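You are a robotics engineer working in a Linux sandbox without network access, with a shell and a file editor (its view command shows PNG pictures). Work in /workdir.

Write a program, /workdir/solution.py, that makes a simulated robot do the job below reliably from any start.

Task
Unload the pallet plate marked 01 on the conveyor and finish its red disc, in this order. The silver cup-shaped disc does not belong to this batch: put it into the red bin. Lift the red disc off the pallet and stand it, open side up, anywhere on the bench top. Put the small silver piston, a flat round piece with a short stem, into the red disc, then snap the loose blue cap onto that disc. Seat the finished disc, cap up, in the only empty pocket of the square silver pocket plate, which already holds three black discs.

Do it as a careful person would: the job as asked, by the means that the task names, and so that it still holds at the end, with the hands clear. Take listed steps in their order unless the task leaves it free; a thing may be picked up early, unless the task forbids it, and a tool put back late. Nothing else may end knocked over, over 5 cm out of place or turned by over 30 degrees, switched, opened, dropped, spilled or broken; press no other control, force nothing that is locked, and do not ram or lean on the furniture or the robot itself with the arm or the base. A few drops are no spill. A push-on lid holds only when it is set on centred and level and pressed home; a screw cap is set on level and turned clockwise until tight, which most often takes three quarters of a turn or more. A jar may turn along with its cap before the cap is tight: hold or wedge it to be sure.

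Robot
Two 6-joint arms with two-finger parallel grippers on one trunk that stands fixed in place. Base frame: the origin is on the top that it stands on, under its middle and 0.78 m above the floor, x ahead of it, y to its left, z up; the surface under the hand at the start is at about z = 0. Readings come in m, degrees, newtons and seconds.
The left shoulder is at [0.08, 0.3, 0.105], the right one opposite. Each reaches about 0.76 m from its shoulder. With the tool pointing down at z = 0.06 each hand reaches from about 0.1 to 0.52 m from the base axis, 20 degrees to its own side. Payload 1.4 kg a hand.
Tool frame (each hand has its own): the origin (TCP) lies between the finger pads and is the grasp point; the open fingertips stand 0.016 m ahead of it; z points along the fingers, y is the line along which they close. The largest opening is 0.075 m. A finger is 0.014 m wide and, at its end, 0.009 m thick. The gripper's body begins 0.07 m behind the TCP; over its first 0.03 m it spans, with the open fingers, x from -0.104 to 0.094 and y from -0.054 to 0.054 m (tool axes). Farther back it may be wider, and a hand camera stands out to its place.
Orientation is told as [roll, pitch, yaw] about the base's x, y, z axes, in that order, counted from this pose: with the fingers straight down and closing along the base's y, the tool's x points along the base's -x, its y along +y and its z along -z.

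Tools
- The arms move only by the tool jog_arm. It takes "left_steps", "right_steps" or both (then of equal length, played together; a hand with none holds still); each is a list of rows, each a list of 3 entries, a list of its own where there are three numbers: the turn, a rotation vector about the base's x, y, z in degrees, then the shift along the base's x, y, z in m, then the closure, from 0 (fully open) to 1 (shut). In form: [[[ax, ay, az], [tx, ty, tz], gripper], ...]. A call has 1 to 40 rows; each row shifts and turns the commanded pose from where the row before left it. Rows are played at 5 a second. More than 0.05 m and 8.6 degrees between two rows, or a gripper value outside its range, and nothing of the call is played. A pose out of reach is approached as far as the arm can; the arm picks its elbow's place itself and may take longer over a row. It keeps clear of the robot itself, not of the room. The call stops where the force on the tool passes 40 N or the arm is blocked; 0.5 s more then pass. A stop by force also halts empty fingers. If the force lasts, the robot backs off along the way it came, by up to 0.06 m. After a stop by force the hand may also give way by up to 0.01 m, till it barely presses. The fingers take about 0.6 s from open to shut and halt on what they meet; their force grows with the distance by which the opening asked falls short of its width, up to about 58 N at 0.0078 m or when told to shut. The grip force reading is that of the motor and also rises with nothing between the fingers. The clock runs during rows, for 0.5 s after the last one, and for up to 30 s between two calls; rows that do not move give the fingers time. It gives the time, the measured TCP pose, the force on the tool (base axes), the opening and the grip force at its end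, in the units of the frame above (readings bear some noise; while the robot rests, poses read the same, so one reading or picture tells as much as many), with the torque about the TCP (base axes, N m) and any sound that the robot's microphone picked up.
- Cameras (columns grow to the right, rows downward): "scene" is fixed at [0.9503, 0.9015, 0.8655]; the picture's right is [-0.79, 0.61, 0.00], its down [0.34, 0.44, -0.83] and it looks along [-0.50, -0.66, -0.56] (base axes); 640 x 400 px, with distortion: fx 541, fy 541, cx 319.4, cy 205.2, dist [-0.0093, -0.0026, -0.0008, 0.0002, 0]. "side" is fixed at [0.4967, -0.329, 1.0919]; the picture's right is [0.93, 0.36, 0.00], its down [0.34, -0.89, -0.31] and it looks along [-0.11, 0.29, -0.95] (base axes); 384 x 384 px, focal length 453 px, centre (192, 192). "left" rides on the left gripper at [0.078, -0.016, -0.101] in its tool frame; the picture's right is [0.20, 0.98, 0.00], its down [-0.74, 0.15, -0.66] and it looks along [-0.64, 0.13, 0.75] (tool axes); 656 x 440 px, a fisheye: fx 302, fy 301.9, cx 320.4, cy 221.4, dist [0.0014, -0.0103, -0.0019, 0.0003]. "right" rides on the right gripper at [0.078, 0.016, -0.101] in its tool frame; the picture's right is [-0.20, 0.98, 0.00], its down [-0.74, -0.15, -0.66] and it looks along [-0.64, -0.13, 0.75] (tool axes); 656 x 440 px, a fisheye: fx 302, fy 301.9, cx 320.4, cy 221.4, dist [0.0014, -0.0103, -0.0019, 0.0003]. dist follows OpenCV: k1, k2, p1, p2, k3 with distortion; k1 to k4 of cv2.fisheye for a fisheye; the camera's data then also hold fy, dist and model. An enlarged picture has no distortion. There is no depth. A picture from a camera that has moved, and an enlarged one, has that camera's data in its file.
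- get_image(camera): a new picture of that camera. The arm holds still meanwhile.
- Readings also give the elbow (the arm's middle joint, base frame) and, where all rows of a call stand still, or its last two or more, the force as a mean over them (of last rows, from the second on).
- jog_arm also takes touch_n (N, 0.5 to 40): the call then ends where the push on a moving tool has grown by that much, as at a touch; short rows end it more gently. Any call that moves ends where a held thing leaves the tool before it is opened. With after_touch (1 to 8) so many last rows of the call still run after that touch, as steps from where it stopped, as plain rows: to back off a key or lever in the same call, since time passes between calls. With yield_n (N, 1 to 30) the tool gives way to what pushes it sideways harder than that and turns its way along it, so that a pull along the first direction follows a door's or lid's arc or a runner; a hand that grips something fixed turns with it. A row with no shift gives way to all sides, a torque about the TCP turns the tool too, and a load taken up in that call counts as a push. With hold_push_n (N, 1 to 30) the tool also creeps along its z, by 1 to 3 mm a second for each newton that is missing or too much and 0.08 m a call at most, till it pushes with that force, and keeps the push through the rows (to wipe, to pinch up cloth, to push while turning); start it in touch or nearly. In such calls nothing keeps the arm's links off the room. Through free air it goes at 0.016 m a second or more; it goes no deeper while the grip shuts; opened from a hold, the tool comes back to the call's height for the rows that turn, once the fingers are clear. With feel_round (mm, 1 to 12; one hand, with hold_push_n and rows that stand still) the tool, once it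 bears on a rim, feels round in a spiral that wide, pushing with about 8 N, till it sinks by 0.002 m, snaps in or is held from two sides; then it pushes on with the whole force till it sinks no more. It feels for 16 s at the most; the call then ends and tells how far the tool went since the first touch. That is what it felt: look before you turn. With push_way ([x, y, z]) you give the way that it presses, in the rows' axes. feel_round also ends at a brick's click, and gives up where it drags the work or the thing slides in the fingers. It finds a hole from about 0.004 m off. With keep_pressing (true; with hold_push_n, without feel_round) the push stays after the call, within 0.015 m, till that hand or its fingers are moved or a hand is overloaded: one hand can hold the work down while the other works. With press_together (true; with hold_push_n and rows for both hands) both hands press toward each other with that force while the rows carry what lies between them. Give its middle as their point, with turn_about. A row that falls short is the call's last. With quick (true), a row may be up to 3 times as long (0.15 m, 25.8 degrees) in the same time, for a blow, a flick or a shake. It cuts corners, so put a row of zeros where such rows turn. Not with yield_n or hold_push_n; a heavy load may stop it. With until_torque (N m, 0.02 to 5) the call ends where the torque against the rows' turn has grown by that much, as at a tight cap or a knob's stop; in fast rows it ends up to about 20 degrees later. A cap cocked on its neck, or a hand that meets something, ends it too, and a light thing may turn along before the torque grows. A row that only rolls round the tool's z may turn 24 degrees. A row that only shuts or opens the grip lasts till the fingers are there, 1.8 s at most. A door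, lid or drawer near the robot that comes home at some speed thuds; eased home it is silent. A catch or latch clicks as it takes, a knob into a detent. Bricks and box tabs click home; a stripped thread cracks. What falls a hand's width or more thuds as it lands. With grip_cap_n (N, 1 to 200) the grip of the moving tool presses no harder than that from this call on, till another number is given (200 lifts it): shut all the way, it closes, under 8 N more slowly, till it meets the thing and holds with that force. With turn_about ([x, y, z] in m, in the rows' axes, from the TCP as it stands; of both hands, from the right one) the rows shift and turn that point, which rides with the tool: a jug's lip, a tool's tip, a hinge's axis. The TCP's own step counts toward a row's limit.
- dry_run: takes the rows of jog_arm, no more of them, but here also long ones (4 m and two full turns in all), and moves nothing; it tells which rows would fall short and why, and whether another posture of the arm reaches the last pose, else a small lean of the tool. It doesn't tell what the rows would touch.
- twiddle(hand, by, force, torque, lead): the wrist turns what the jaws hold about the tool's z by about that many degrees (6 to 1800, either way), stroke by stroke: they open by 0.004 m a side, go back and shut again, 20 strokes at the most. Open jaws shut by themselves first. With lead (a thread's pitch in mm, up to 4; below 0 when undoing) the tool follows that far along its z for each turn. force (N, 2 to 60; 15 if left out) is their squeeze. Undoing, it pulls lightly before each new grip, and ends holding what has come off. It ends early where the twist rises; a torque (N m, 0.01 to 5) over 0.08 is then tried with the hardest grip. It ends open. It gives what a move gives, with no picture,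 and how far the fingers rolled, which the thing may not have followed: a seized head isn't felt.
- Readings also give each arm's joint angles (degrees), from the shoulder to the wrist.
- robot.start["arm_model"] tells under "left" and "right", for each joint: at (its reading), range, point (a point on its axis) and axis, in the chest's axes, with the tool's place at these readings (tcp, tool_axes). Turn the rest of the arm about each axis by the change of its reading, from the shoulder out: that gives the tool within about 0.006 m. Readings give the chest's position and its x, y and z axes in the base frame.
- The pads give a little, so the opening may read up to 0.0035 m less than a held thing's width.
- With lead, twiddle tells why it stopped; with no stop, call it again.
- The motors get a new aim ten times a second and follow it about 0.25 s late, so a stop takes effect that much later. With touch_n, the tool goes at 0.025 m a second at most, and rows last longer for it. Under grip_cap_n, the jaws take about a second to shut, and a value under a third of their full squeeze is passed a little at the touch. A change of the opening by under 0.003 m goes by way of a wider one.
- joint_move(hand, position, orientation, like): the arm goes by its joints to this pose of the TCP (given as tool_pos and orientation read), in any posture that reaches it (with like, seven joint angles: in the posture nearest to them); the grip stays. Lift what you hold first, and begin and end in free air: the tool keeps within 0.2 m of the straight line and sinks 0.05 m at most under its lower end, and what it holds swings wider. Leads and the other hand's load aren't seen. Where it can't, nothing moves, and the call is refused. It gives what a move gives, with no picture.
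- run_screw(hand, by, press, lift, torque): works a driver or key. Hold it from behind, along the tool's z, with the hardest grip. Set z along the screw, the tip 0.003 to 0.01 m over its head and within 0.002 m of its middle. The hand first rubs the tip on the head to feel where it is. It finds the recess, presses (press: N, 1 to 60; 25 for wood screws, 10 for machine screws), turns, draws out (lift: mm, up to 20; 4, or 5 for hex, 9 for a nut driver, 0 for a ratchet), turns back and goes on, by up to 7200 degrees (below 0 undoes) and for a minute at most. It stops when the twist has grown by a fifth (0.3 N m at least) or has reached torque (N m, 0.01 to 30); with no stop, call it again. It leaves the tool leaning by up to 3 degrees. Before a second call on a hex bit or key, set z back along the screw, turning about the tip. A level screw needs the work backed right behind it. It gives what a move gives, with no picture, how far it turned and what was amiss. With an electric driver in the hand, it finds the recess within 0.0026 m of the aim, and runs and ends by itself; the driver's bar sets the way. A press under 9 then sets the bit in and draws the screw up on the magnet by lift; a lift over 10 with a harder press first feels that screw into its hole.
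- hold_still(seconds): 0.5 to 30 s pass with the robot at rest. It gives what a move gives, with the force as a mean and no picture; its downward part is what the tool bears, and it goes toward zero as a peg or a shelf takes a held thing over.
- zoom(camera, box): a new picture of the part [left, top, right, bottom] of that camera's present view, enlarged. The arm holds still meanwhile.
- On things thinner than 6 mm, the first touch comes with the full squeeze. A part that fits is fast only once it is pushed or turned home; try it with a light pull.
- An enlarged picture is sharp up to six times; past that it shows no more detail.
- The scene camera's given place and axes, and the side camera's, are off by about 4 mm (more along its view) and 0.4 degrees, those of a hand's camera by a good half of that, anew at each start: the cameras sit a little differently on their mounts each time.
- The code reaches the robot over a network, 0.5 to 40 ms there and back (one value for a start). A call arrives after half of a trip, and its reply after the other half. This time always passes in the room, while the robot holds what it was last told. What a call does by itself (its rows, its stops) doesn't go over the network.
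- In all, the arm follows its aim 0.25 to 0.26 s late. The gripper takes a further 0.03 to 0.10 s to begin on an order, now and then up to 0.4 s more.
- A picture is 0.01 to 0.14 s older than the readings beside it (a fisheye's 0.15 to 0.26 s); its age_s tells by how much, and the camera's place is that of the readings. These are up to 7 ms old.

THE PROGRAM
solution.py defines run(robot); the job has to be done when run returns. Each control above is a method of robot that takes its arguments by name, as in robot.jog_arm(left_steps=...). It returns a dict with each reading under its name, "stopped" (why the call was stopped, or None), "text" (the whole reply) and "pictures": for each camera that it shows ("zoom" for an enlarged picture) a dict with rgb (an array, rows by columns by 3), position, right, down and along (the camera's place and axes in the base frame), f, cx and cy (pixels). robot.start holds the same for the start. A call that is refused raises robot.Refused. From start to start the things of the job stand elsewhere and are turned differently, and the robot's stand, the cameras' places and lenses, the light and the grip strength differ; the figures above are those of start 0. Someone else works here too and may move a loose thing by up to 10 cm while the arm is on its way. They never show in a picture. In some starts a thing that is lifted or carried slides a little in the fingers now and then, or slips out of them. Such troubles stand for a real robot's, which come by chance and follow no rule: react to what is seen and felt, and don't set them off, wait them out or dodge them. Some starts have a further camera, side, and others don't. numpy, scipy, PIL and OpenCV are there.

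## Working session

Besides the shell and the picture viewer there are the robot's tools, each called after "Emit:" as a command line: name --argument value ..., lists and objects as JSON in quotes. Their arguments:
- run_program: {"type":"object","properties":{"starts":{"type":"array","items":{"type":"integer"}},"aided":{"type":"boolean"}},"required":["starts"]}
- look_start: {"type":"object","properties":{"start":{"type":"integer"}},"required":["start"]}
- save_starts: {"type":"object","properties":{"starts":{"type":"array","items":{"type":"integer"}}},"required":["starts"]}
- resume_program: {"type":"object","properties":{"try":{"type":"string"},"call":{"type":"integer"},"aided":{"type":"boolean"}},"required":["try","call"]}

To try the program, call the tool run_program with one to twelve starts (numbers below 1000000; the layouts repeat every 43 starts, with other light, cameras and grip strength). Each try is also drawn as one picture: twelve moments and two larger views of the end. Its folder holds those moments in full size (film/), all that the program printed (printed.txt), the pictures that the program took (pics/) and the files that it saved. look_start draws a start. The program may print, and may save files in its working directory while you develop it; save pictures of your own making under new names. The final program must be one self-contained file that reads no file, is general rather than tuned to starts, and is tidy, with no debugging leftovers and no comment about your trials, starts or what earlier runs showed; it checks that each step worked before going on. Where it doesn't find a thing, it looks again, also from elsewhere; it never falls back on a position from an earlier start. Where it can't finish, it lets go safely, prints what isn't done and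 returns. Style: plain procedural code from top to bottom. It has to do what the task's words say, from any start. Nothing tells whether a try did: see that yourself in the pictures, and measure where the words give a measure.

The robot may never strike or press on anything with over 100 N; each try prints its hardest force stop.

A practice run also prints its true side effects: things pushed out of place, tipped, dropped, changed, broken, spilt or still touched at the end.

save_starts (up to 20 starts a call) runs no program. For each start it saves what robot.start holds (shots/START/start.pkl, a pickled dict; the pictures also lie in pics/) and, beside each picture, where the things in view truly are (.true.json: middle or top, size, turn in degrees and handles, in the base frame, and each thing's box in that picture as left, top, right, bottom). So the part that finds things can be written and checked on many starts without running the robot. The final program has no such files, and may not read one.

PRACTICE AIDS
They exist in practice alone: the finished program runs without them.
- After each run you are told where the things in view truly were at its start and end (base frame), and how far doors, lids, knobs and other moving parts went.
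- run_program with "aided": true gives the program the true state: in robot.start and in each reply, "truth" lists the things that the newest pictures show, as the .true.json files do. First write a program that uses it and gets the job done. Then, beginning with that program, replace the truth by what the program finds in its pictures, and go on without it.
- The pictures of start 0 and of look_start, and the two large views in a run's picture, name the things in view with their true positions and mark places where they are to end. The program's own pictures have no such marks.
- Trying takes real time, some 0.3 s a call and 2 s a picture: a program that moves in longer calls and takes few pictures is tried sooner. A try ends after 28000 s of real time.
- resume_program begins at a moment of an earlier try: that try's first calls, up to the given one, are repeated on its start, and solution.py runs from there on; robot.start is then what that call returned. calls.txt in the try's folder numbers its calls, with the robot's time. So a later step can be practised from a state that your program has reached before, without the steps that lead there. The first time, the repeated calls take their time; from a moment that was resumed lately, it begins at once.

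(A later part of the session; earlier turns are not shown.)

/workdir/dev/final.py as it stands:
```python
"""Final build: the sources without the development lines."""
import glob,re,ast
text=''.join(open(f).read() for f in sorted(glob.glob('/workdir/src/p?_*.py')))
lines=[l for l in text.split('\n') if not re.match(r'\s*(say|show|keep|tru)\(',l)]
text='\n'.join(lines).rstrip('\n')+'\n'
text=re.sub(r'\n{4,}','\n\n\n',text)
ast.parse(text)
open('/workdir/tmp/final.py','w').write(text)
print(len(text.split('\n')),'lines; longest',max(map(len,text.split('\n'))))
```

Emit:
run_program --starts '[347,388,351]' --aided true

```text
start 347: the program ran to its end; ended at 509 s after 306 calls; force stops 0; side effects: none; picture: runs/066_start347/film.png
truly, at the start (base frame, m): disc middle [0.564, -0.165, 0.161], turned 0.0 degrees; rejects bin middle [0.567, -0.34, 0.025], turned 0.0 degrees; disc middle [0.564, -0.039, 0.161], turned 0.0 degrees; work bench top [0.225, 0.25, 0.0], turned 0.0 degrees; piston middle [0.414, 0.201, 0.008], turned 81.0 degrees; silver plate second pocket top [0.544, -0.027, 0.008], turned 0.0 degrees; conveyor start button middle [0.432, 0.288, 0.06], slid to -0.0 (shut 0.0, open 0.004); belt speed dial middle [0.441, 0.335, 0.064], turned to 0.0 degrees (shut -45.0, open 45.0); conveyor stop button middle [0.432, 0.249, 0.06], slid to -0.0 (shut 0.0, open 0.004); emergency stop middle [0.49, 0.249, 0.081], slid to 0.0 (shut 0.0, open 0.008); destination switch middle [0.443, 0.403, 0.064], turned to -45.0 degrees (shut -45.0, open 45.0); cap middle [0.447, -0.22, 0.004], turned 0.0 degrees; main switch middle [0.496, 0.403, 0.064], turned to 90.0 degrees (shut 0.0, open 90.0); disc tray middle [0.265, 0.4, 0.008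], turned 0.0 degrees; pallet gate middle [0.471, 0.5, 0.135], slid to 0.0 (shut 0.0, open 0.024); disc middle [0.544, -0.093, 0.019], turned 0.0 degrees
truly, at the end (base frame, m): disc middle [0.557, -0.356, 0.016], turned -7.0 degrees; rejects bin middle [0.568, -0.348, 0.025], turned 0.0 degrees; disc middle [0.542, -0.027, 0.021], turned -14.0 degrees; work bench top [0.225, 0.25, 0.0], turned 0.0 degrees; piston middle [0.542, -0.027, 0.021], turned 59.0 degrees; silver plate second pocket top [0.543, -0.027, 0.008], turned 0.0 degrees; disc tray middle [0.265, 0.4, 0.008], turned 0.0 degrees; destination switch middle [0.443, 0.403, 0.064], turned to -45.0 degrees (shut -45.0, open 45.0); belt speed dial middle [0.441, 0.335, 0.064], turned to 0.0 degrees (shut -45.0, open 45.0); conveyor start button middle [0.432, 0.288, 0.06], slid to -0.0 (shut 0.0, open 0.004); main switch middle [0.496, 0.403, 0.064], turned to 90.0 degrees (shut 0.0, open 90.0); conveyor stop button middle [0.432, 0.249, 0.06], slid to -0.0 (shut 0.0, open 0.004); emergency stop middle [0.49, 0.249, 0.081], slid to 0.0 (shut 0.0, open 0.008); parts scale middle [0.588, -0.5, 0.009], turned 0.0 degrees
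truly, parts that move: conveyor start button slides from 0 (shut) to 4 (open) mm: -0 at the start, -0 to -0 on the way, -0 at the end; belt speed dial turns from -45 (shut) to 45 (open) degrees: 0 at the start, 0 to 0 on the way, 0 at the end; conveyor stop button slides from 0 (shut) to 4 (open) mm: -0 at the start, -0 to -0 on the way, -0 at the end; emergency stop slides from 0 (shut) to 8 (open) mm: 0 at the start, 0 to 0 on the way, 0 at the end; destination switch turns from -45 (shut) to 45 (open) degrees: -45 at the start, -45 to -45 on the way, -45 at the end; main switch turns from 0 (shut) to 90 (open) degrees: 90 at the start, 90 to 90 on the way, 90 at the end; pallet gate slides from 0 (shut) to 24 (open) mm: 0 at the start, 0 to 0 on the way, 0 at the end; measure button slides from 0 (shut) to 4 (open) mm: -0 at the start, -0 to -0 on the way, -0 at the end
Slipped from the fingers: piston
Trying again: put the piston into the red disc

start 388: the program ran to its end; ended at 436 s after 248 calls; force stops 0; side effects: none; picture: runs/066_start388/film.png
truly, at the start (base frame, m): disc middle [0.564, -0.015, 0.161], turned 0.0 degrees; rejects bin middle [0.479, -0.17, 0.025], turned 171.0 degrees; disc middle [0.564, 0.111, 0.161], turned 0.0 degrees; work bench top [0.225, 0.4, 0.0], turned 0.0 degrees; piston middle [0.404, 0.262, 0.008], turned -87.0 degrees; silver plate second pocket top [0.53, 0.123, 0.008], turned 0.0 degrees; conveyor stop button middle [0.432, 0.399, 0.06], slid to -0.0 (shut 0.0, open 0.004); emergency stop middle [0.49, 0.399, 0.081], slid to 0.0 (shut 0.0, open 0.008); conveyor start button middle [0.432, 0.438, 0.06], slid to -0.0 (shut 0.0, open 0.004); belt speed dial middle [0.441, 0.485,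 0.064], turned to 0.0 degrees (shut -45.0, open 45.0); parts scale middle [0.588, -0.35, 0.009], turned 0.0 degrees; cap middle [0.433, -0.07, 0.004], turned 0.0 degrees; destination switch middle [0.443, 0.553, 0.064], turned to -45.0 degrees (shut -45.0, open 45.0); main switch middle [0.496, 0.553, 0.064], turned to 90.0 degrees (shut 0.0, open 90.0); cap middle [0.596, 0.123, 0.031], turned 0.0 degrees; disc middle [0.596, 0.123, 0.019], turned 0.0 degrees
truly, at the end (base frame, m): disc middle [0.466, -0.169, 0.016], turned -23.0 degrees; rejects bin middle [0.479, -0.17, 0.025], turned 171.0 degrees; disc middle [0.528, 0.124, 0.021], turned 6.0 degrees; work bench top [0.225, 0.4, 0.0], turned 0.0 degrees; piston middle [0.528, 0.124, 0.021], turned 5.0 degrees; silver plate second pocket top [0.53, 0.123, 0.008], turned 0.0 degrees; disc tray middle [0.265, 0.55, 0.008], turned 0.0 degrees; conveyor start button middle [0.432, 0.438, 0.06], slid to -0.0 (shut 0.0, open 0.004); conveyor stop button middle [0.432, 0.399, 0.06], slid to -0.0 (shut 0.0, open 0.004); belt speed dial middle [0.441, 0.485, 0.064], turned to 0.0 degrees (shut -45.0, open 45.0); destination switch middle [0.443, 0.553, 0.064], turned to -45.0 degrees (shut -45.0, open 45.0); emergency stop middle [0.49, 0.399, 0.081], slid to 0.0 (shut 0.0, open 0.008); main switch middle [0.496, 0.553, 0.064], turned to 90.0 degrees (shut 0.0, open 90.0); pallet gate middle [0.471, 0.65, 0.135], slid to 0.0 (shut 0.0, open 0.024); parts scale middle [0.588, -0.35, 0.009], turned 0.0 degrees
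truly, parts that move: conveyor stop button slides from 0 (shut) to 4 (open) mm: -0 at the start, -0 to -0 on the way, -0 at the end; emergency stop slides from 0 (shut) to 8 (open) mm: 0 at the start, 0 to 0 on the way, 0 at the end; conveyor start button slides from 0 (shut) to 4 (open) mm: -0 at the start, -0 to -0 on the way, -0 at the end; belt speed dial turns from -45 (shut) to 45 (open) degrees: 0 at the start, 0 to 0 on the way, 0 at the end; destination switch turns from -45 (shut) to 45 (open) degrees: -45 at the start, -45 to -45 on the way, -45 at the end; main switch turns from 0 (shut) to 90 (open) degrees: 90 at the start, 90 to 90 on the way, 90 at the end; parts scale tare button slides from 0 (shut) to 2 (open) mm: -0 at the start, -0 to -0 on the way, -0 at the end; pallet gate slides from 0 (shut) to 24 (open) mm: 0 at the start, 0 to 0 on the way, 0 at the end
Trying again: put the piston into the red disc

start 351: the program ran to its end; ended at 418 s after 236 calls; force stops 0; side effects: none; picture: runs/066_start351/film.png
truly, at the start (base frame, m): disc middle [0.564, -0.065, 0.161], turned 0.0 degrees; rejects bin middle [0.546, -0.24, 0.025], turned 0.0 degrees; disc middle [0.564, 0.061, 0.161], turned 0.0 degrees; work bench top [0.225, 0.35, 0.0], turned 0.0 degrees; piston middle [0.396, 0.22, 0.008], turned -156.0 degrees; silver plate second pocket top [0.523, 0.073, 0.008], turned 0.0 degrees; conveyor stop button middle [0.432, 0.349, 0.06], slid to -0.0 (shut 0.0, open 0.004); emergency stop middle [0.49, 0.349, 0.081], slid to 0.0 (shut 0.0, open 0.008); conveyor start button middle [0.432, 0.388, 0.06], slid to -0.0 (shut 0.0, open 0.004); belt speed dial middle [0.441, 0.435, 0.064], turned to 0.0 degrees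 (shut -45.0, open 45.0); cap middle [0.426, -0.12, 0.004], turned 0.0 degrees; destination switch middle [0.443, 0.503, 0.064], turned to -45.0 degrees (shut -45.0, open 45.0); main switch middle [0.496, 0.503, 0.064], turned to 90.0 degrees (shut 0.0, open 90.0); parts scale middle [0.588, -0.4, 0.009], turned 0.0 degrees; disc tray middle [0.265, 0.5, 0.008], turned 0.0 degrees; cap middle [0.589, 0.073, 0.031], turned 0.0 degrees
truly, at the end (base frame, m): disc middle [0.536, -0.234, 0.016], turned -19.0 degrees; rejects bin middle [0.546, -0.24, 0.025], turned 0.0 degrees; disc middle [0.521, 0.073, 0.021], turned 57.0 degrees; work bench top [0.225, 0.35, 0.0], turned 0.0 degrees; piston middle [0.521, 0.074, 0.021], turned -153.0 degrees; silver plate second pocket top [0.523, 0.073, 0.008], turned 0.0 degrees; disc tray middle [0.265, 0.5, 0.008], turned 0.0 degrees; conveyor start button middle [0.432, 0.388, 0.06], slid to -0.0 (shut 0.0, open 0.004); conveyor stop button middle [0.432, 0.349, 0.06], slid to -0.0 (shut 0.0, open 0.004); emergency stop middle [0.49, 0.349, 0.081], slid to 0.0 (shut 0.0, open 0.008); parts scale middle [0.588, -0.4, 0.009], turned 0.0 degrees
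truly, parts that move: conveyor stop button slides from 0 (shut) to 4 (open) mm: -0 at the start, -0 to -0 on the way, -0 at the end; emergency stop slides from 0 (shut) to 8 (open) mm: 0 at the start, 0 to 0 on the way, 0 at the end; conveyor start button slides from 0 (shut) to 4 (open) mm: -0 at the start, -0 to -0 on the way, -0 at the end; belt speed dial turns from -45 (shut) to 45 (open) degrees: 0 at the start, 0 to 0 on the way, 0 at the end; destination switch turns from -45 (shut) to 45 (open) degrees: -45 at the start, -45 to -45 on the way, -45 at the end; main switch turns from 0 (shut) to 90 (open) degrees: 90 at the start, 90 to 90 on the way, 90 at the end; parts scale tare button slides from 0 (shut) to 2 (open) mm: -0 at the start, -0 to -0 on the way, -0 at the end; pallet gate slides from 0 (shut) to 24 (open) mm: 0 at the start, 0 to 0 on the way, 0 at the end
Trying again: put the piston into the red disc
```

```bash
cd /workdir && python dev/sum.py 066 | sed -E 's/(blk )+/blk+ /g'; for s in 347 388 351; do echo == $s; grep -B2 -E "TEST" runs/066_start$s/out.txt | cut -c1-160; grep -E "TIGHT" runs/066_start$s/out.txt | cut -c1-100 | tr '\n' ';'; echo; done; for s in 388 351; do echo == $s; awk '/===== insert_piston/{c++} c==1' runs/066_start$s/out.txt | cut -c1-170 | tail -32; done
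```

```text
066_start347 11:DISCARD 39:risk0.8 47:STAND down 72:INSERT 75:risk3.3 84:risk3.4 89:risk5.6 90:risk1.6 98:risk1.5 102:risk4.3 down 151:thud 153:LOST-piston 153:INSERT tip8 217:SNAP cap5.8F pressT 258:SEAT 259:risk1.7 263:risk1.8 265:risk1.5 270:risk1.5 281:risk1.3 289:BUMP-overhang pk[-5.1,1.8,7.0]0.437 | 306 calls 604s
066_start351 12:DISCARD 40:risk1.0 49:STAND down 73:INSERT 84:BUMP-piston 86:INSERT tip9 132:SNAP cap3.5F centre pressT 192:SEAT 198:risk0.9 pk[-1.3,-0.5,4.0]4.055 | 236 calls 484s
066_start388 11:DISCARD 39:risk1.0 47:STAND down 73:INSERT 80:risk0.8 88:BUMP-piston 90:INSERT tip9 138:SNAP 146:risk1.1 down cap6.2T 210:SEAT pk[-0.8,-1.1,2.7]4.5 | 248 calls 523s
== 347
18 TIGHT -0.01
20       # stopped in row 21 (right hand): the force on the tool changed by as much as was asked; the commanded pose now lies on the row's line, as far along as
21 TEST travel False [322.2, -188.9, 119.9]
18 TIGHT -0.01;75 TIGHT 0.026;84 TIGHT 0.02;102 TIGHT 0.03;281 TIGHT 0.023;
== 388
18 TIGHT -0.011
20       # stopped in row 23 (left hand): the force on the tool changed by as much as was asked; the commanded pose now lies on the row's line, as far along as 
21 TEST travel False [313.9, 177.4, 118.7]
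18 TIGHT -0.011;
== 351
19 TIGHT -0.011
21       # stopped in row 26 (left hand): the force on the tool changed by as much as was asked; the commanded pose now lies on the row's line, as far along as 
22 TEST travel False [302.5, 151.3, 120.1]
19 TIGHT -0.011;
== 388
73 ===== insert_piston
75 plan left 15 [0, 0] 0.141 0.066 
77 confirm left piston [392.2, 296.0, 0.8] [(0.77, [403.0, 278.0, 0.0])]
78    fit l piston 0.818 [405.3, 277.8, -3.6] ax [3.4, -2.8] d [2.7, -0.4, -3.6] err [1, 16, -4] 0
78      -> [404.5, 276.6, -1.2] offset [0.0, -1.1, 0.0, 0.8, -0.5, 2.5, -4.1]
80 plan left 10 [15, 0] 0.81 0.706 
81 plan left 15 [0] 0.069 0.069 
83 confirm left piston [404.5, 276.6, -1.2] [(0.79, [406.0, 274.0, 0.0])]
84    fit l piston 0.807 [404.7, 275.1, -1.6] ax [3.0, -2.9] d [-1.3, 1.2, -1.6] err [1, 13, -2] 0
84      -> [405.2, 274.7, -0.5] offset [0.0, -1.2, 0.0, 0.8, -0.5, 2.5, -4.1]
85 plan left -10 [-90] 0.689 0.539 
88    fit l piston 0.0 [412.0, 264.4, -1.5] ax [0.0, 0.0] d [6.8, -10.3, -1.0] err [52, -53, -1] 0
88 BUMP piston
== 351
73 ===== insert_piston
76 plan left 15 [0, 0] 0.143 0.068 
78 confirm left piston [394.4, 229.0, 0.2] [(0.76, [399.0, 227.0, 0.0]), (0.3, [440.0, 319.0, 0.0])]
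79    fit l piston 0.841 [397.3, 225.9, -1.5] ax [2.4, -1.8] d [-1.2, -0.8, -1.5] err [1, 6, -1] 0
79      -> [396.9, 225.9, -0.3] offset [0.0, 0.1, 0.0, -0.4, 0.9, 1.7, -1.4]
81 plan left 5 [-75, 0] 0.643 0.508 
84    fit l piston 0.0 [392.6, 228.9, -14.9] ax [0.0, 0.0] d [-4.4, 3.0, -14.6] err [35, -28, -15] 0
84 BUMP piston
```

```bash
cd /workdir && sed -i "/say('TIGHT'/d" src/p1_move.py && python dev/final.py && python dev/lint.py; cp tmp/final.py solution.py; cp tmp/final.py tmp/final_067.py; grep -nE "say\(|show\(|tru\(|keep\(|truth|open\(|pickle|start [0-9]|trial" solution.py | head; sed -n '/^def press_cap_home/,/^def tip_disc_in/p' solution.py; md5sum solution.py
```

```text
1817 lines; longest 130
unused top: []
job attrs unused []
long lines 0
def press_cap_home(job, hand, axes, force):
    """Push on the middle of the cap with shut fingers; returns the TCP's height as they touched it."""
    squeeze(job, hand, 0)
    settle(job, hand, tcp_over(job.places["covered disc"] + 0.004 * facing(axes), axes, 0.037), axes, 0.0015)
    lower(job, hand, 0.014, clear=0.004)
    top = pose(job, hand)[0][2]
    press(job, hand, force)
    raise_by(job, hand, 0.003, step=0.001)
    raise_by(job, hand, 0.03)
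    return top


def cap_holds(job, hand, axes, top):
    """Lift the cap a little by its rim alone, just below the height top, and tell whether the disc comes along."""
    foot = measure(job, hand, "covered disc", job.places["covered disc"])
    if foot is None:
        return False
    set_opening(job, hand, CAP_GRIP.opening)
    for above in (0.01, -0.0038):
        settle(job, hand, tcp_over(foot, axes, 0) * FLAT + (top + above) * UP, axes, 0.0006)
    squeeze(job, hand, 0, grip_cap_n=CAP_GRIP.force)
    raise_by(job, hand, 0.014, step=0.003)
    view = close_view(job, hand, foot + 0.022 * UP, 0.044)
    holds = spans(job, hand, CAP_GRIP) and locate(view, "finished disc", foot + 0.012 * UP, reach=6, depth=0.03).fit > 0.88
    lower(job, hand, 0.02, clear=0.008)
    squeeze(job, hand, CAP_GRIP.opening)
    raise_by(job, hand, 0.035)
    return holds


def snap_cap(job):
    """snap the loose cap onto the red disc"""
    if "covered disc" not in job.places and "red disc" not in job.places and not search(job, ["covered disc"]):
        return False
    if "red disc" in job.places:
        if not set_cap_on(job):
            return False
        hand = job.busy
        axes = pose(job, hand)[1]
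    else:
        plan = find(job, "covered disc", DISC_GRIP, tilts=SMALL_TILTS)
        if not plan:
            return False
        hand, axes = plan.hand, plan.axes[0]
    for force in (15, 20, 30):
        if job.snapped or measure(job, hand, "covered disc", job.places["covered disc"]) is None:
            break
        view, foot = job.close, job.places["covered disc"]
        if redness(view, foot, [17.5], [25], range(-90, 91, 20)) > 0.5 * redness(view, foot, [20], [8, 12], range(140, 221, 20)):
            job.places["red disc"] = job.places.pop("covered disc")
            return False
        if force > 15 or locate(view, "finished disc", foot, reach=3, depth=0.03).fit < 0.8:
            centre_cap(job, hand, axes)
        top = press_cap_home(job, hand, axes, force)
    else:
        job.snapped = job.snapped or cap_holds(job, hand, axes, top)
    done = job.snapped and measure(job, hand, "finished disc", job.places["covered disc"]) is not None
    back_out(job, hand)
    return done


def tip_disc_in(job, axis):
a7e596fd93a56a2ea70d585f6c79532f  solution.py
```

Emit:
run_program --starts '[1020,1021,1022,1023,1024,1025,1026,1027,1028,1029,1030,1031]'

```text
start 1020: the program ran to its end; ended at 560 s after 309 calls; force stops 0; side effects: none; picture: runs/067_start1020/film.png
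truly, at the start (base frame, m): disc middle [0.564, -0.065, 0.161], turned 0.0 degrees; rejects bin middle [0.359, -0.246, 0.025], turned 118.0 degrees; disc middle [0.564, 0.061, 0.161], turned 0.0 degrees; work bench top [0.225, 0.35, 0.0], turned 0.0 degrees; piston middle [0.392, 0.299, 0.008], turned -96.0 degrees; silver plate second pocket top [0.347, 0.205, 0.008], turned 0.0 degrees; conveyor stop button middle [0.432, 0.349, 0.06], slid to -0.0 (shut 0.0, open 0.004); emergency stop middle [0.49, 0.349, 0.081], slid to 0.0 (shut 0.0, open 0.008); conveyor start button middle [0.432, 0.388, 0.06], slid to -0.0 (shut 0.0, open 0.004); cap middle [0.413, 0.205, 0.031], turned 0.0 degrees; disc middle [0.413, 0.205, 0.019], turned 0.0 degrees; belt speed dial middle [0.441, 0.435, 0.064], turned to 0.0 degrees (shut -45.0, open 45.0); pocket plate middle [0.38, 0.172, 0.008], turned 0.0 degrees; disc middle [0.413, 0.139, 0.019], turned 0.0 degrees; disc middle [0.347, 0.139, 0.019], turned 0.0 degrees; destination switch middle [0.443, 0.503, 0.064], turned to -45.0 degrees (shut -45.0, open 45.0)
truly, at the end (base frame, m): disc middle [0.342, -0.244, 0.016], turned -23.0 degrees; rejects bin middle [0.359, -0.246, 0.025], turned 118.0 degrees; disc middle [0.346, 0.205, 0.021], turned 115.0 degrees; work bench top [0.225, 0.35, 0.0], turned 0.0 degrees; piston middle [0.345, 0.205, 0.021], turned -124.0 degrees; silver plate second pocket top [0.347, 0.205, 0.008], turned 0.0 degrees; disc tray middle [0.265, 0.5, 0.008], turned 0.0 degrees; belt speed dial middle [0.441, 0.435, 0.064], turned to 0.0 degrees (shut -45.0, open 45.0); conveyor start button middle [0.432, 0.388, 0.06], slid to -0.0 (shut 0.0, open 0.004); destination switch middle [0.443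, 0.503, 0.064], turned to -45.0 degrees (shut -45.0, open 45.0); conveyor stop button middle [0.432, 0.349, 0.06], slid to -0.0 (shut 0.0, open 0.004); pallet gate middle [0.471, 0.6, 0.135], slid to 0.0 (shut 0.0, open 0.024); emergency stop middle [0.49, 0.349, 0.081], slid to 0.0 (shut 0.0, open 0.008); main switch middle [0.496, 0.503, 0.064], turned to 90.0 degrees (shut 0.0, open 90.0); cap middle [0.346, 0.205, 0.033], turned 39.0 degrees; cap middle [0.413, 0.205, 0.031], turned 0.0 degrees
truly, parts that move: conveyor stop button slides from 0 (shut) to 4 (open) mm: -0 at the start, -0 to -0 on the way, -0 at the end; emergency stop slides from 0 (shut) to 8 (open) mm: 0 at the start, 0 to 0 on the way, 0 at the end; conveyor start button slides from 0 (shut) to 4 (open) mm: -0 at the start, -0 to -0 on the way, -0 at the end; belt speed dial turns from -45 (shut) to 45 (open) degrees: 0 at the start, 0 to 0 on the way, 0 at the end; destination switch turns from -45 (shut) to 45 (open) degrees: -45 at the start, -45 to -45 on the way, -45 at the end; pallet gate slides from 0 (shut) to 24 (open) mm: 0 at the start, 0 to 0 on the way, 0 at the end; main switch turns from 0 (shut) to 90 (open) degrees: 90 at the start, 90 to 90 on the way, 90 at the end; measure button slides from 0 (shut) to 4 (open) mm: -0 at the start, -0 to -0 on the way, -0 at the end
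Trying again: put the piston into the red disc
Trying again: put the piston into the red disc
Trying again: put the piston into the red disc

start 1021: the program ran to its end; ended at 368 s after 211 calls; force stops 0; side effects: none; picture: runs/067_start1021/film.png
truly, at the start (base frame, m): disc middle [0.564, -0.015, 0.161], turned 0.0 degrees; rejects bin middle [0.472, -0.187, 0.025], turned 12.0 degrees; disc middle [0.564, 0.111, 0.161], turned 0.0 degrees; work bench top [0.225, 0.4, 0.0], turned 0.0 degrees; piston middle [0.386, 0.242, 0.008], turned -141.0 degrees; silver plate second pocket top [0.517, 0.123, 0.008], turned 0.0 degrees; conveyor stop button middle [0.432, 0.399, 0.06], slid to -0.0 (shut 0.0, open 0.004); emergency stop middle [0.49, 0.399, 0.081], slid to 0.0 (shut 0.0, open 0.008); conveyor start button middle [0.432, 0.438, 0.06], slid to -0.0 (shut 0.0, open 0.004); belt speed dial middle [0.441, 0.485, 0.064], turned to 0.0 degrees (shut -45.0, open 45.0); parts scale middle [0.588, -0.35, 0.009], turned 0.0 degrees; cap middle [0.42, -0.07, 0.004], turned 0.0 degrees; destination switch middle [0.443, 0.553, 0.064], turned to -45.0 degrees (shut -45.0, open 45.0); cap middle [0.583, 0.123, 0.031], turned 0.0 degrees; disc middle [0.583, 0.123, 0.019], turned 0.0 degrees; main switch middle [0.496, 0.553, 0.064], turned to 90.0 degrees (shut 0.0, open 90.0)
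truly, at the end (base frame, m): disc middle [0.458, -0.192, 0.016], turned -16.0 degrees; rejects bin middle [0.472, -0.187, 0.025], turned 12.0 degrees; disc middle [0.517, 0.123, 0.021], turned -6.0 degrees; work bench top [0.225, 0.4, 0.0], turned 0.0 degrees; piston middle [0.517, 0.123, 0.021], turned -156.0 degrees; silver plate second pocket top [0.517, 0.123, 0.008], turned 0.0 degrees; disc tray middle [0.265, 0.55, 0.008], turned 0.0 degrees; conveyor start button middle [0.432, 0.438, 0.06], slid to -0.0 (shut 0.0, open 0.004); conveyor stop button middle [0.432, 0.399, 0.06], slid to -0.0 (shut 0.0, open 0.004); belt speed dial middle [0.441, 0.485, 0.064], turned to 0.0 degrees (shut -45.0, open 45.0); destination switch middle [0.443, 0.553, 0.064], turned to -45.0 degrees (shut -45.0, open 45.0); emergency stop middle [0.49, 0.399, 0.081], slid to 0.0 (shut 0.0, open 0.008); main switch middle [0.496, 0.553, 0.064], turned to 90.0 degrees (shut 0.0, open 90.0); pallet gate middle [0.471, 0.65, 0.135], slid to 0.0 (shut 0.0, open 0.024); measure button middle [0.336, 0.76, 0.027], slid to -0.0 (shut 0.0, open 0.004); parts scale middle [0.588, -0.35, 0.009], turned 0.0 degrees
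truly, parts that move: conveyor stop button slides from 0 (shut) to 4 (open) mm: -0 at the start, -0 to -0 on the way, -0 at the end; emergency stop slides from 0 (shut) to 8 (open) mm: 0 at the start, 0 to 0 on the way, 0 at the end; conveyor start button slides from 0 (shut) to 4 (open) mm: -0 at the start, -0 to -0 on the way, -0 at the end; belt speed dial turns from -45 (shut) to 45 (open) degrees: 0 at the start, 0 to 0 on the way, 0 at the end; destination switch turns from -45 (shut) to 45 (open) degrees: -45 at the start, -45 to -45 on the way, -45 at the end; main switch turns from 0 (shut) to 90 (open) degrees: 90 at the start, 90 to 90 on the way, 90 at the end; parts scale tare button slides from 0 (shut) to 2 (open) mm: -0 at the start, -0 to -0 on the way, -0 at the end; pallet gate slides from 0 (shut) to 24 (open) mm: 0 at the start, 0 to 0 on the way, 0 at the end
Trying again: put the piston into the red disc

start 1022: the program ran to its end; ended at 362 s after 202 calls; force stops 0; side effects: none; picture: runs/067_start1022/film.png
truly, at the start (base frame, m): disc middle [0.564, -0.065, 0.161], turned 0.0 degrees; rejects bin middle [0.243, -0.428, 0.025], turned -59.0 degrees; disc middle [0.564, 0.061, 0.161], turned 0.0 degrees; work bench top [0.225, 0.35, 0.0], turned 0.0 degrees; piston middle [0.401, 0.016, 0.008], turned 140.0 degrees; silver plate second pocket top [0.347, -0.096, 0.008], turned 0.0 degrees; conveyor stop button middle [0.432, 0.349, 0.06], slid to -0.0 (shut 0.0, open 0.004); emergency stop middle [0.49, 0.349, 0.081], slid to 0.0 (shut 0.0, open 0.008); conveyor start button middle [0.432, 0.388, 0.06], slid to -0.0 (shut 0.0, open 0.004); belt speed dial middle [0.441, 0.435, 0.064], turned to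 0.0 degrees (shut -45.0, open 45.0); disc middle [0.413, -0.162, 0.019], turned 0.0 degrees; disc middle [0.347, -0.162, 0.019], turned 0.0 degrees; cap middle [0.25, -0.289, 0.004], turned 0.0 degrees; pocket plate middle [0.38, -0.129, 0.008], turned 0.0 degrees; destination switch middle [0.443, 0.503, 0.064], turned to -45.0 degrees (shut -45.0, open 45.0); cap middle [0.413, -0.096, 0.031], turned 0.0 degrees
truly, at the end (base frame, m): disc middle [0.24, -0.423, 0.016], turned -31.0 degrees; rejects bin middle [0.243, -0.428, 0.025], turned -59.0 degrees; disc middle [0.347, -0.096, 0.021], turned -5.0 degrees; work bench top [0.225, 0.35, 0.0], turned 0.0 degrees; piston middle [0.347, -0.096, 0.021], turned 114.0 degrees; silver plate second pocket top [0.347, -0.096, 0.008], turned 0.0 degrees; disc tray middle [0.265, 0.5, 0.008], turned 0.0 degrees; belt speed dial middle [0.441, 0.435, 0.064], turned to 0.0 degrees (shut -45.0, open 45.0); conveyor start button middle [0.432, 0.388, 0.06], slid to -0.0 (shut 0.0, open 0.004); destination switch middle [0.443, 0.503, 0.064], turned to -45.0 degrees (shut -45.0, open 45.0); conveyor stop button middle [0.432, 0.349, 0.06], slid to -0.0 (shut 0.0, open 0.004); pallet gate middle [0.471, 0.6, 0.135], slid to 0.0 (shut 0.0, open 0.024); emergency stop middle [0.49, 0.349, 0.081], slid to 0.0 (shut 0.0, open 0.008); disc middle [0.347, -0.162, 0.019], turned 0.0 degrees; disc middle [0.413, -0.162, 0.019], turned 0.0 degrees; pocket plate middle [0.38, -0.129, 0.008], turned 0.0 degrees
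truly, parts that move: conveyor stop button slides from 0 (shut) to 4 (open) mm: -0 at the start, -0 to -0 on the way, -0 at the end; emergency stop slides from 0 (shut) to 8 (open) mm: 0 at the start, 0 to 0 on the way, 0 at the end; conveyor start button slides from 0 (shut) to 4 (open) mm: -0 at the start, -0 to -0 on the way, -0 at the end; belt speed dial turns from -45 (shut) to 45 (open) degrees: 0 at the start, 0 to 0 on the way, 0 at the end; destination switch turns from -45 (shut) to 45 (open) degrees: -45 at the start, -45 to -45 on the way, -45 at the end; main switch turns from 0 (shut) to 90 (open) degrees: 90 at the start, 90 to 90 on the way, 90 at the end; pallet gate slides from 0 (shut) to 24 (open) mm: 0 at the start, 0 to 0 on the way, 0 at the end; measure button slides from 0 (shut) to 4 (open) mm: -0 at the start, -0 to -0 on the way, -0 at the end

start 1023: the program ran to its end; ended at 428 s after 238 calls; force stops 0; side effects: none; picture: runs/067_start1023/film.png
truly, at the start (base frame, m): disc middle [0.564, -0.065, 0.161], turned 0.0 degrees; rejects bin middle [0.259, -0.41, 0.025], turned -169.0 degrees; disc middle [0.564, 0.061, 0.161], turned 0.0 degrees; work bench top [0.225, 0.35, 0.0], turned 0.0 degrees; piston middle [0.309, 0.063, 0.008], turned 170.0 degrees; silver plate second pocket top [0.347, -0.11, 0.008], turned 0.0 degrees; conveyor stop button middle [0.432, 0.349, 0.06], slid to -0.0 (shut 0.0, open 0.004); emergency stop middle [0.49, 0.349, 0.081], slid to 0.0 (shut 0.0, open 0.008); conveyor start button middle [0.432, 0.388, 0.06], slid to -0.0 (shut 0.0, open 0.004); belt speed dial middle [0.441, 0.435, 0.064], turned to 0.0 degrees (shut -45.0, open 45.0); disc middle [0.413,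 -0.176, 0.019], turned 0.0 degrees; disc middle [0.347, -0.176, 0.019], turned 0.0 degrees; cap middle [0.25, -0.303, 0.004], turned 0.0 degrees; pocket plate middle [0.38, -0.143, 0.008], turned 0.0 degrees; cap middle [0.413, -0.11, 0.031], turned 0.0 degrees; destination switch middle [0.443, 0.503, 0.064], turned to -45.0 degrees (shut -45.0, open 45.0)
truly, at the end (base frame, m): disc middle [0.256, -0.406, 0.016], turned -54.0 degrees; rejects bin middle [0.259, -0.41, 0.025], turned -169.0 degrees; disc middle [0.347, -0.11, 0.021], turned -4.0 degrees; work bench top [0.225, 0.35, 0.0], turned 0.0 degrees; piston middle [0.347, -0.111, 0.021], turned 136.0 degrees; silver plate second pocket top [0.347, -0.11, 0.008], turned 0.0 degrees; disc tray middle [0.265, 0.5, 0.008], turned 0.0 degrees; belt speed dial middle [0.441, 0.435, 0.064], turned to 0.0 degrees (shut -45.0, open 45.0); conveyor start button middle [0.432, 0.388, 0.06], slid to -0.0 (shut 0.0, open 0.004); destination switch middle [0.443, 0.503, 0.064], turned to -45.0 degrees (shut -45.0, open 45.0); conveyor stop button middle [0.432, 0.349, 0.06], slid to -0.0 (shut 0.0, open 0.004); emergency stop middle [0.49, 0.349, 0.081], slid to 0.0 (shut 0.0, open 0.008); main switch middle [0.496, 0.503, 0.064], turned to 90.0 degrees (shut 0.0, open 90.0); disc middle [0.347, -0.176, 0.019], turned 0.0 degrees; disc middle [0.413, -0.176, 0.019], turned 0.0 degrees; pocket plate middle [0.38, -0.143, 0.008], turned 0.0 degrees
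truly, parts that move: conveyor stop button slides from 0 (shut) to 4 (open) mm: -0 at the start, -0 to -0 on the way, -0 at the end; emergency stop slides from 0 (shut) to 8 (open) mm: 0 at the start, 0 to 0 on the way, 0 at the end; conveyor start button slides from 0 (shut) to 4 (open) mm: -0 at the start, -0 to -0 on the way, -0 at the end; belt speed dial turns from -45 (shut) to 45 (open) degrees: 0 at the start, 0 to 0 on the way, 0 at the end; destination switch turns from -45 (shut) to 45 (open) degrees: -45 at the start, -45 to -45 on the way, -45 at the end; main switch turns from 0 (shut) to 90 (open) degrees: 90 at the start, 90 to 90 on the way, 90 at the end; pallet gate slides from 0 (shut) to 24 (open) mm: 0 at the start, 0 to 0 on the way, 0 at the end; measure button slides from 0 (shut) to 4 (open) mm: -0 at the start, -0 to -0 on the way, -0 at the end

start 1024: the program ran to its end; ended at 364 s after 216 calls; force stops 0; side effects: none; picture: runs/067_start1024/film.png
truly, at the start (base frame, m): disc middle [0.564, -0.165, 0.161], turned 0.0 degrees; rejects bin middle [0.327, -0.424, 0.025], turned -29.0 degrees; disc middle [0.564, -0.039, 0.161], turned 0.0 degrees; work bench top [0.225, 0.25, 0.0], turned 0.0 degrees; piston middle [0.173, 0.2, 0.008], turned 141.0 degrees; silver plate second pocket top [0.347, 0.014, 0.008], turned 0.0 degrees; conveyor start button middle [0.432, 0.288, 0.06], slid to -0.0 (shut 0.0, open 0.004); belt speed dial middle [0.441, 0.335, 0.064], turned to 0.0 degrees (shut -45.0, open 45.0); conveyor stop button middle [0.432, 0.249, 0.06], slid to -0.0 (shut 0.0, open 0.004); emergency stop middle [0.49, 0.249, 0.081], slid to 0.0 (shut 0.0, open 0.008); destination switch middle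 [0.443, 0.403, 0.064], turned to -45.0 degrees (shut -45.0, open 45.0); main switch middle [0.496, 0.403, 0.064], turned to 90.0 degrees (shut 0.0, open 90.0); disc tray middle [0.265, 0.4, 0.008], turned 0.0 degrees; pallet gate middle [0.471, 0.5, 0.135], slid to 0.0 (shut 0.0, open 0.024); cap middle [0.25, -0.179, 0.004], turned 0.0 degrees; disc middle [0.413, -0.052, 0.019], turned 0.0 degrees
truly, at the end (base frame, m): disc middle [0.329, -0.427, 0.016], turned -55.0 degrees; rejects bin middle [0.327, -0.424, 0.025], turned -30.0 degrees; disc middle [0.347, 0.014, 0.021], turned 22.0 degrees; work bench top [0.225, 0.25, 0.0], turned 0.0 degrees; piston middle [0.346, 0.014, 0.021], turned 113.0 degrees; silver plate second pocket top [0.347, 0.014, 0.008], turned 0.0 degrees; disc tray middle [0.265, 0.4, 0.008], turned 0.0 degrees; destination switch middle [0.443, 0.403, 0.064], turned to -45.0 degrees (shut -45.0, open 45.0); pallet gate middle [0.471, 0.5, 0.135], slid to 0.0 (shut 0.0, open 0.024); measure button middle [0.336, 0.61, 0.027], slid to -0.0 (shut 0.0, open 0.004); belt speed dial middle [0.441, 0.335, 0.064], turned to 0.0 degrees (shut -45.0, open 45.0); conveyor start button middle [0.432, 0.288, 0.06], slid to -0.0 (shut 0.0, open 0.004); main switch middle [0.496, 0.403, 0.064], turned to 90.0 degrees (shut 0.0, open 90.0); conveyor stop button middle [0.432, 0.249, 0.06], slid to -0.0 (shut 0.0, open 0.004); emergency stop middle [0.49, 0.249, 0.081], slid to 0.0 (shut 0.0, open 0.008); press lever middle [0.435, 0.755, 0.32], turned to -0.0 degrees (shut 0.0, open 90.0)
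truly, parts that move: conveyor start button slides from 0 (shut) to 4 (open) mm: -0 at the start, -0 to -0 on the way, -0 at the end; belt speed dial turns from -45 (shut) to 45 (open) degrees: 0 at the start, 0 to 0 on the way, 0 at the end; conveyor stop button slides from 0 (shut) to 4 (open) mm: -0 at the start, -0 to -0 on the way, -0 at the end; emergency stop slides from 0 (shut) to 8 (open) mm: 0 at the start, 0 to 0 on the way, 0 at the end; destination switch turns from -45 (shut) to 45 (open) degrees: -45 at the start, -45 to -45 on the way, -45 at the end; main switch turns from 0 (shut) to 90 (open) degrees: 90 at the start, 90 to 90 on the way, 90 at the end; pallet gate slides from 0 (shut) to 24 (open) mm: 0 at the start, 0 to 0 on the way, 0 at the end; measure button slides from 0 (shut) to 4 (open) mm: -0 at the start, -0 to -0 on the way, -0 at the end

start 1025: the program ran to its end; ended at 405 s after 232 calls; force stops 0; side effects: none; picture: runs/067_start1025/film.png
truly, at the start (base frame, m): disc middle [0.564, -0.065, 0.161], turned 0.0 degrees; rejects bin middle [0.547, -0.24, 0.025], turned 0.0 degrees; disc middle [0.564, 0.061, 0.161], turned 0.0 degrees; work bench top [0.225, 0.35, 0.0], turned 0.0 degrees; piston middle [0.458, 0.097, 0.008], turned -166.0 degrees; silver plate second pocket top [0.524, 0.073, 0.008], turned 0.0 degrees; conveyor stop button middle [0.432, 0.349, 0.06], slid to -0.0 (shut 0.0, open 0.004); emergency stop middle [0.49, 0.349, 0.081], slid to 0.0 (shut 0.0, open 0.008); conveyor start button middle [0.432, 0.388, 0.06], slid to -0.0 (shut 0.0, open 0.004); belt speed dial middle [0.441, 0.435, 0.064], turned to 0.0 degrees (shut -45.0, open 45.0); destination switch middle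 [0.443, 0.503, 0.064], turned to -45.0 degrees (shut -45.0, open 45.0); cap middle [0.427, -0.12, 0.004], turned 0.0 degrees; main switch middle [0.496, 0.503, 0.064], turned to 90.0 degrees (shut 0.0, open 90.0); parts scale middle [0.588, -0.4, 0.009], turned 0.0 degrees; disc tray middle [0.265, 0.5, 0.008], turned 0.0 degrees; cap middle [0.59, 0.073, 0.031], turned 0.0 degrees
truly, at the end (base frame, m): disc middle [0.539, -0.242, 0.016], turned -17.0 degrees; rejects bin middle [0.547, -0.24, 0.025], turned 0.0 degrees; disc middle [0.523, 0.072, 0.021], turned -45.0 degrees; work bench top [0.225, 0.35, 0.0], turned 0.0 degrees; piston middle [0.524, 0.073, 0.021], turned 106.0 degrees; silver plate second pocket top [0.524, 0.073, 0.008], turned 0.0 degrees; disc tray middle [0.265, 0.5, 0.008], turned 0.0 degrees; belt speed dial middle [0.441, 0.435, 0.064], turned to 0.0 degrees (shut -45.0, open 45.0); conveyor start button middle [0.432, 0.388, 0.06], slid to -0.0 (shut 0.0, open 0.004); destination switch middle [0.443, 0.503, 0.064], turned to -45.0 degrees (shut -45.0, open 45.0); conveyor stop button middle [0.432, 0.349, 0.06], slid to -0.0 (shut 0.0, open 0.004); pallet gate middle [0.471, 0.6, 0.135], slid to 0.0 (shut 0.0, open 0.024); emergency stop middle [0.49, 0.349, 0.081], slid to 0.0 (shut 0.0, open 0.008); main switch middle [0.496, 0.503, 0.064], turned to 90.0 degrees (shut 0.0, open 90.0); parts scale middle [0.588, -0.4, 0.009], turned 0.0 degrees
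truly, parts that move: conveyor stop button slides from 0 (shut) to 4 (open) mm: -0 at the start, -0 to -0 on the way, -0 at the end; emergency stop slides from 0 (shut) to 8 (open) mm: 0 at the start, 0 to 0 on the way, 0 at the end; conveyor start button slides from 0 (shut) to 4 (open) mm: -0 at the start, -0 to -0 on the way, -0 at the end; belt speed dial turns from -45 (shut) to 45 (open) degrees: 0 at the start, 0 to 0 on the way, 0 at the end; destination switch turns from -45 (shut) to 45 (open) degrees: -45 at the start, -45 to -45 on the way, -45 at the end; main switch turns from 0 (shut) to 90 (open) degrees: 90 at the start, 90 to 90 on the way, 90 at the end; parts scale tare button slides from 0 (shut) to 2 (open) mm: -0 at the start, -0 to -0 on the way, -0 at the end; pallet gate slides from 0 (shut) to 24 (open) mm: 0 at the start, 0 to 0 on the way, 0 at the end

start 1026: the program ran to its end; ended at 365 s after 207 calls; force stops 0; side effects: none; picture: runs/067_start1026/film.png
truly, at the start (base frame, m): disc middle [0.564, -0.065, 0.161], turned 0.0 degrees; rejects bin middle [0.405, -0.324, 0.025], turned -36.0 degrees; disc middle [0.564, 0.061, 0.161], turned 0.0 degrees; work bench top [0.225, 0.35, 0.0], turned 0.0 degrees; piston middle [0.226, 0.004, 0.008], turned -123.0 degrees; silver plate second pocket top [0.347, -0.052, 0.008], turned 0.0 degrees; conveyor stop button middle [0.432, 0.349, 0.06], slid to -0.0 (shut 0.0, open 0.004); emergency stop middle [0.49, 0.349, 0.081], slid to 0.0 (shut 0.0, open 0.008); conveyor start button middle [0.432, 0.388, 0.06], slid to -0.0 (shut 0.0, open 0.004); belt speed dial middle [0.441, 0.435, 0.064], turned to 0.0 degrees (shut -45.0, open 45.0); cap middle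 [0.25, -0.245, 0.004], turned 0.0 degrees; disc middle [0.413, -0.118, 0.019], turned 0.0 degrees; disc middle [0.347, -0.118, 0.019], turned 0.0 degrees; destination switch middle [0.443, 0.503, 0.064], turned to -45.0 degrees (shut -45.0, open 45.0); main switch middle [0.496, 0.503, 0.064], turned to 90.0 degrees (shut 0.0, open 90.0); pocket plate middle [0.38, -0.085, 0.008], turned 0.0 degrees
truly, at the end (base frame, m): disc middle [0.387, -0.322, 0.016], turned -40.0 degrees; rejects bin middle [0.404, -0.325, 0.025], turned -36.0 degrees; disc middle [0.346, -0.053, 0.021], turned 16.0 degrees; work bench top [0.225, 0.35, 0.0], turned 0.0 degrees; piston middle [0.346, -0.053, 0.021], turned -139.0 degrees; silver plate second pocket top [0.347, -0.052, 0.008], turned 0.0 degrees; disc tray middle [0.265, 0.5, 0.008], turned 0.0 degrees; belt speed dial middle [0.441, 0.435, 0.064], turned to 0.0 degrees (shut -45.0, open 45.0); conveyor start button middle [0.432, 0.388, 0.06], slid to -0.0 (shut 0.0, open 0.004); destination switch middle [0.443, 0.503, 0.064], turned to -45.0 degrees (shut -45.0, open 45.0); conveyor stop button middle [0.432, 0.349, 0.06], slid to -0.0 (shut 0.0, open 0.004); pallet gate middle [0.471, 0.6, 0.135], slid to 0.0 (shut 0.0, open 0.024); emergency stop middle [0.49, 0.349, 0.081], slid to 0.0 (shut 0.0, open 0.008); main switch middle [0.496, 0.503, 0.064], turned to 90.0 degrees (shut 0.0, open 90.0); disc middle [0.347, -0.118, 0.019], turned 0.0 degrees; disc middle [0.413, -0.118, 0.019], turned 0.0 degrees
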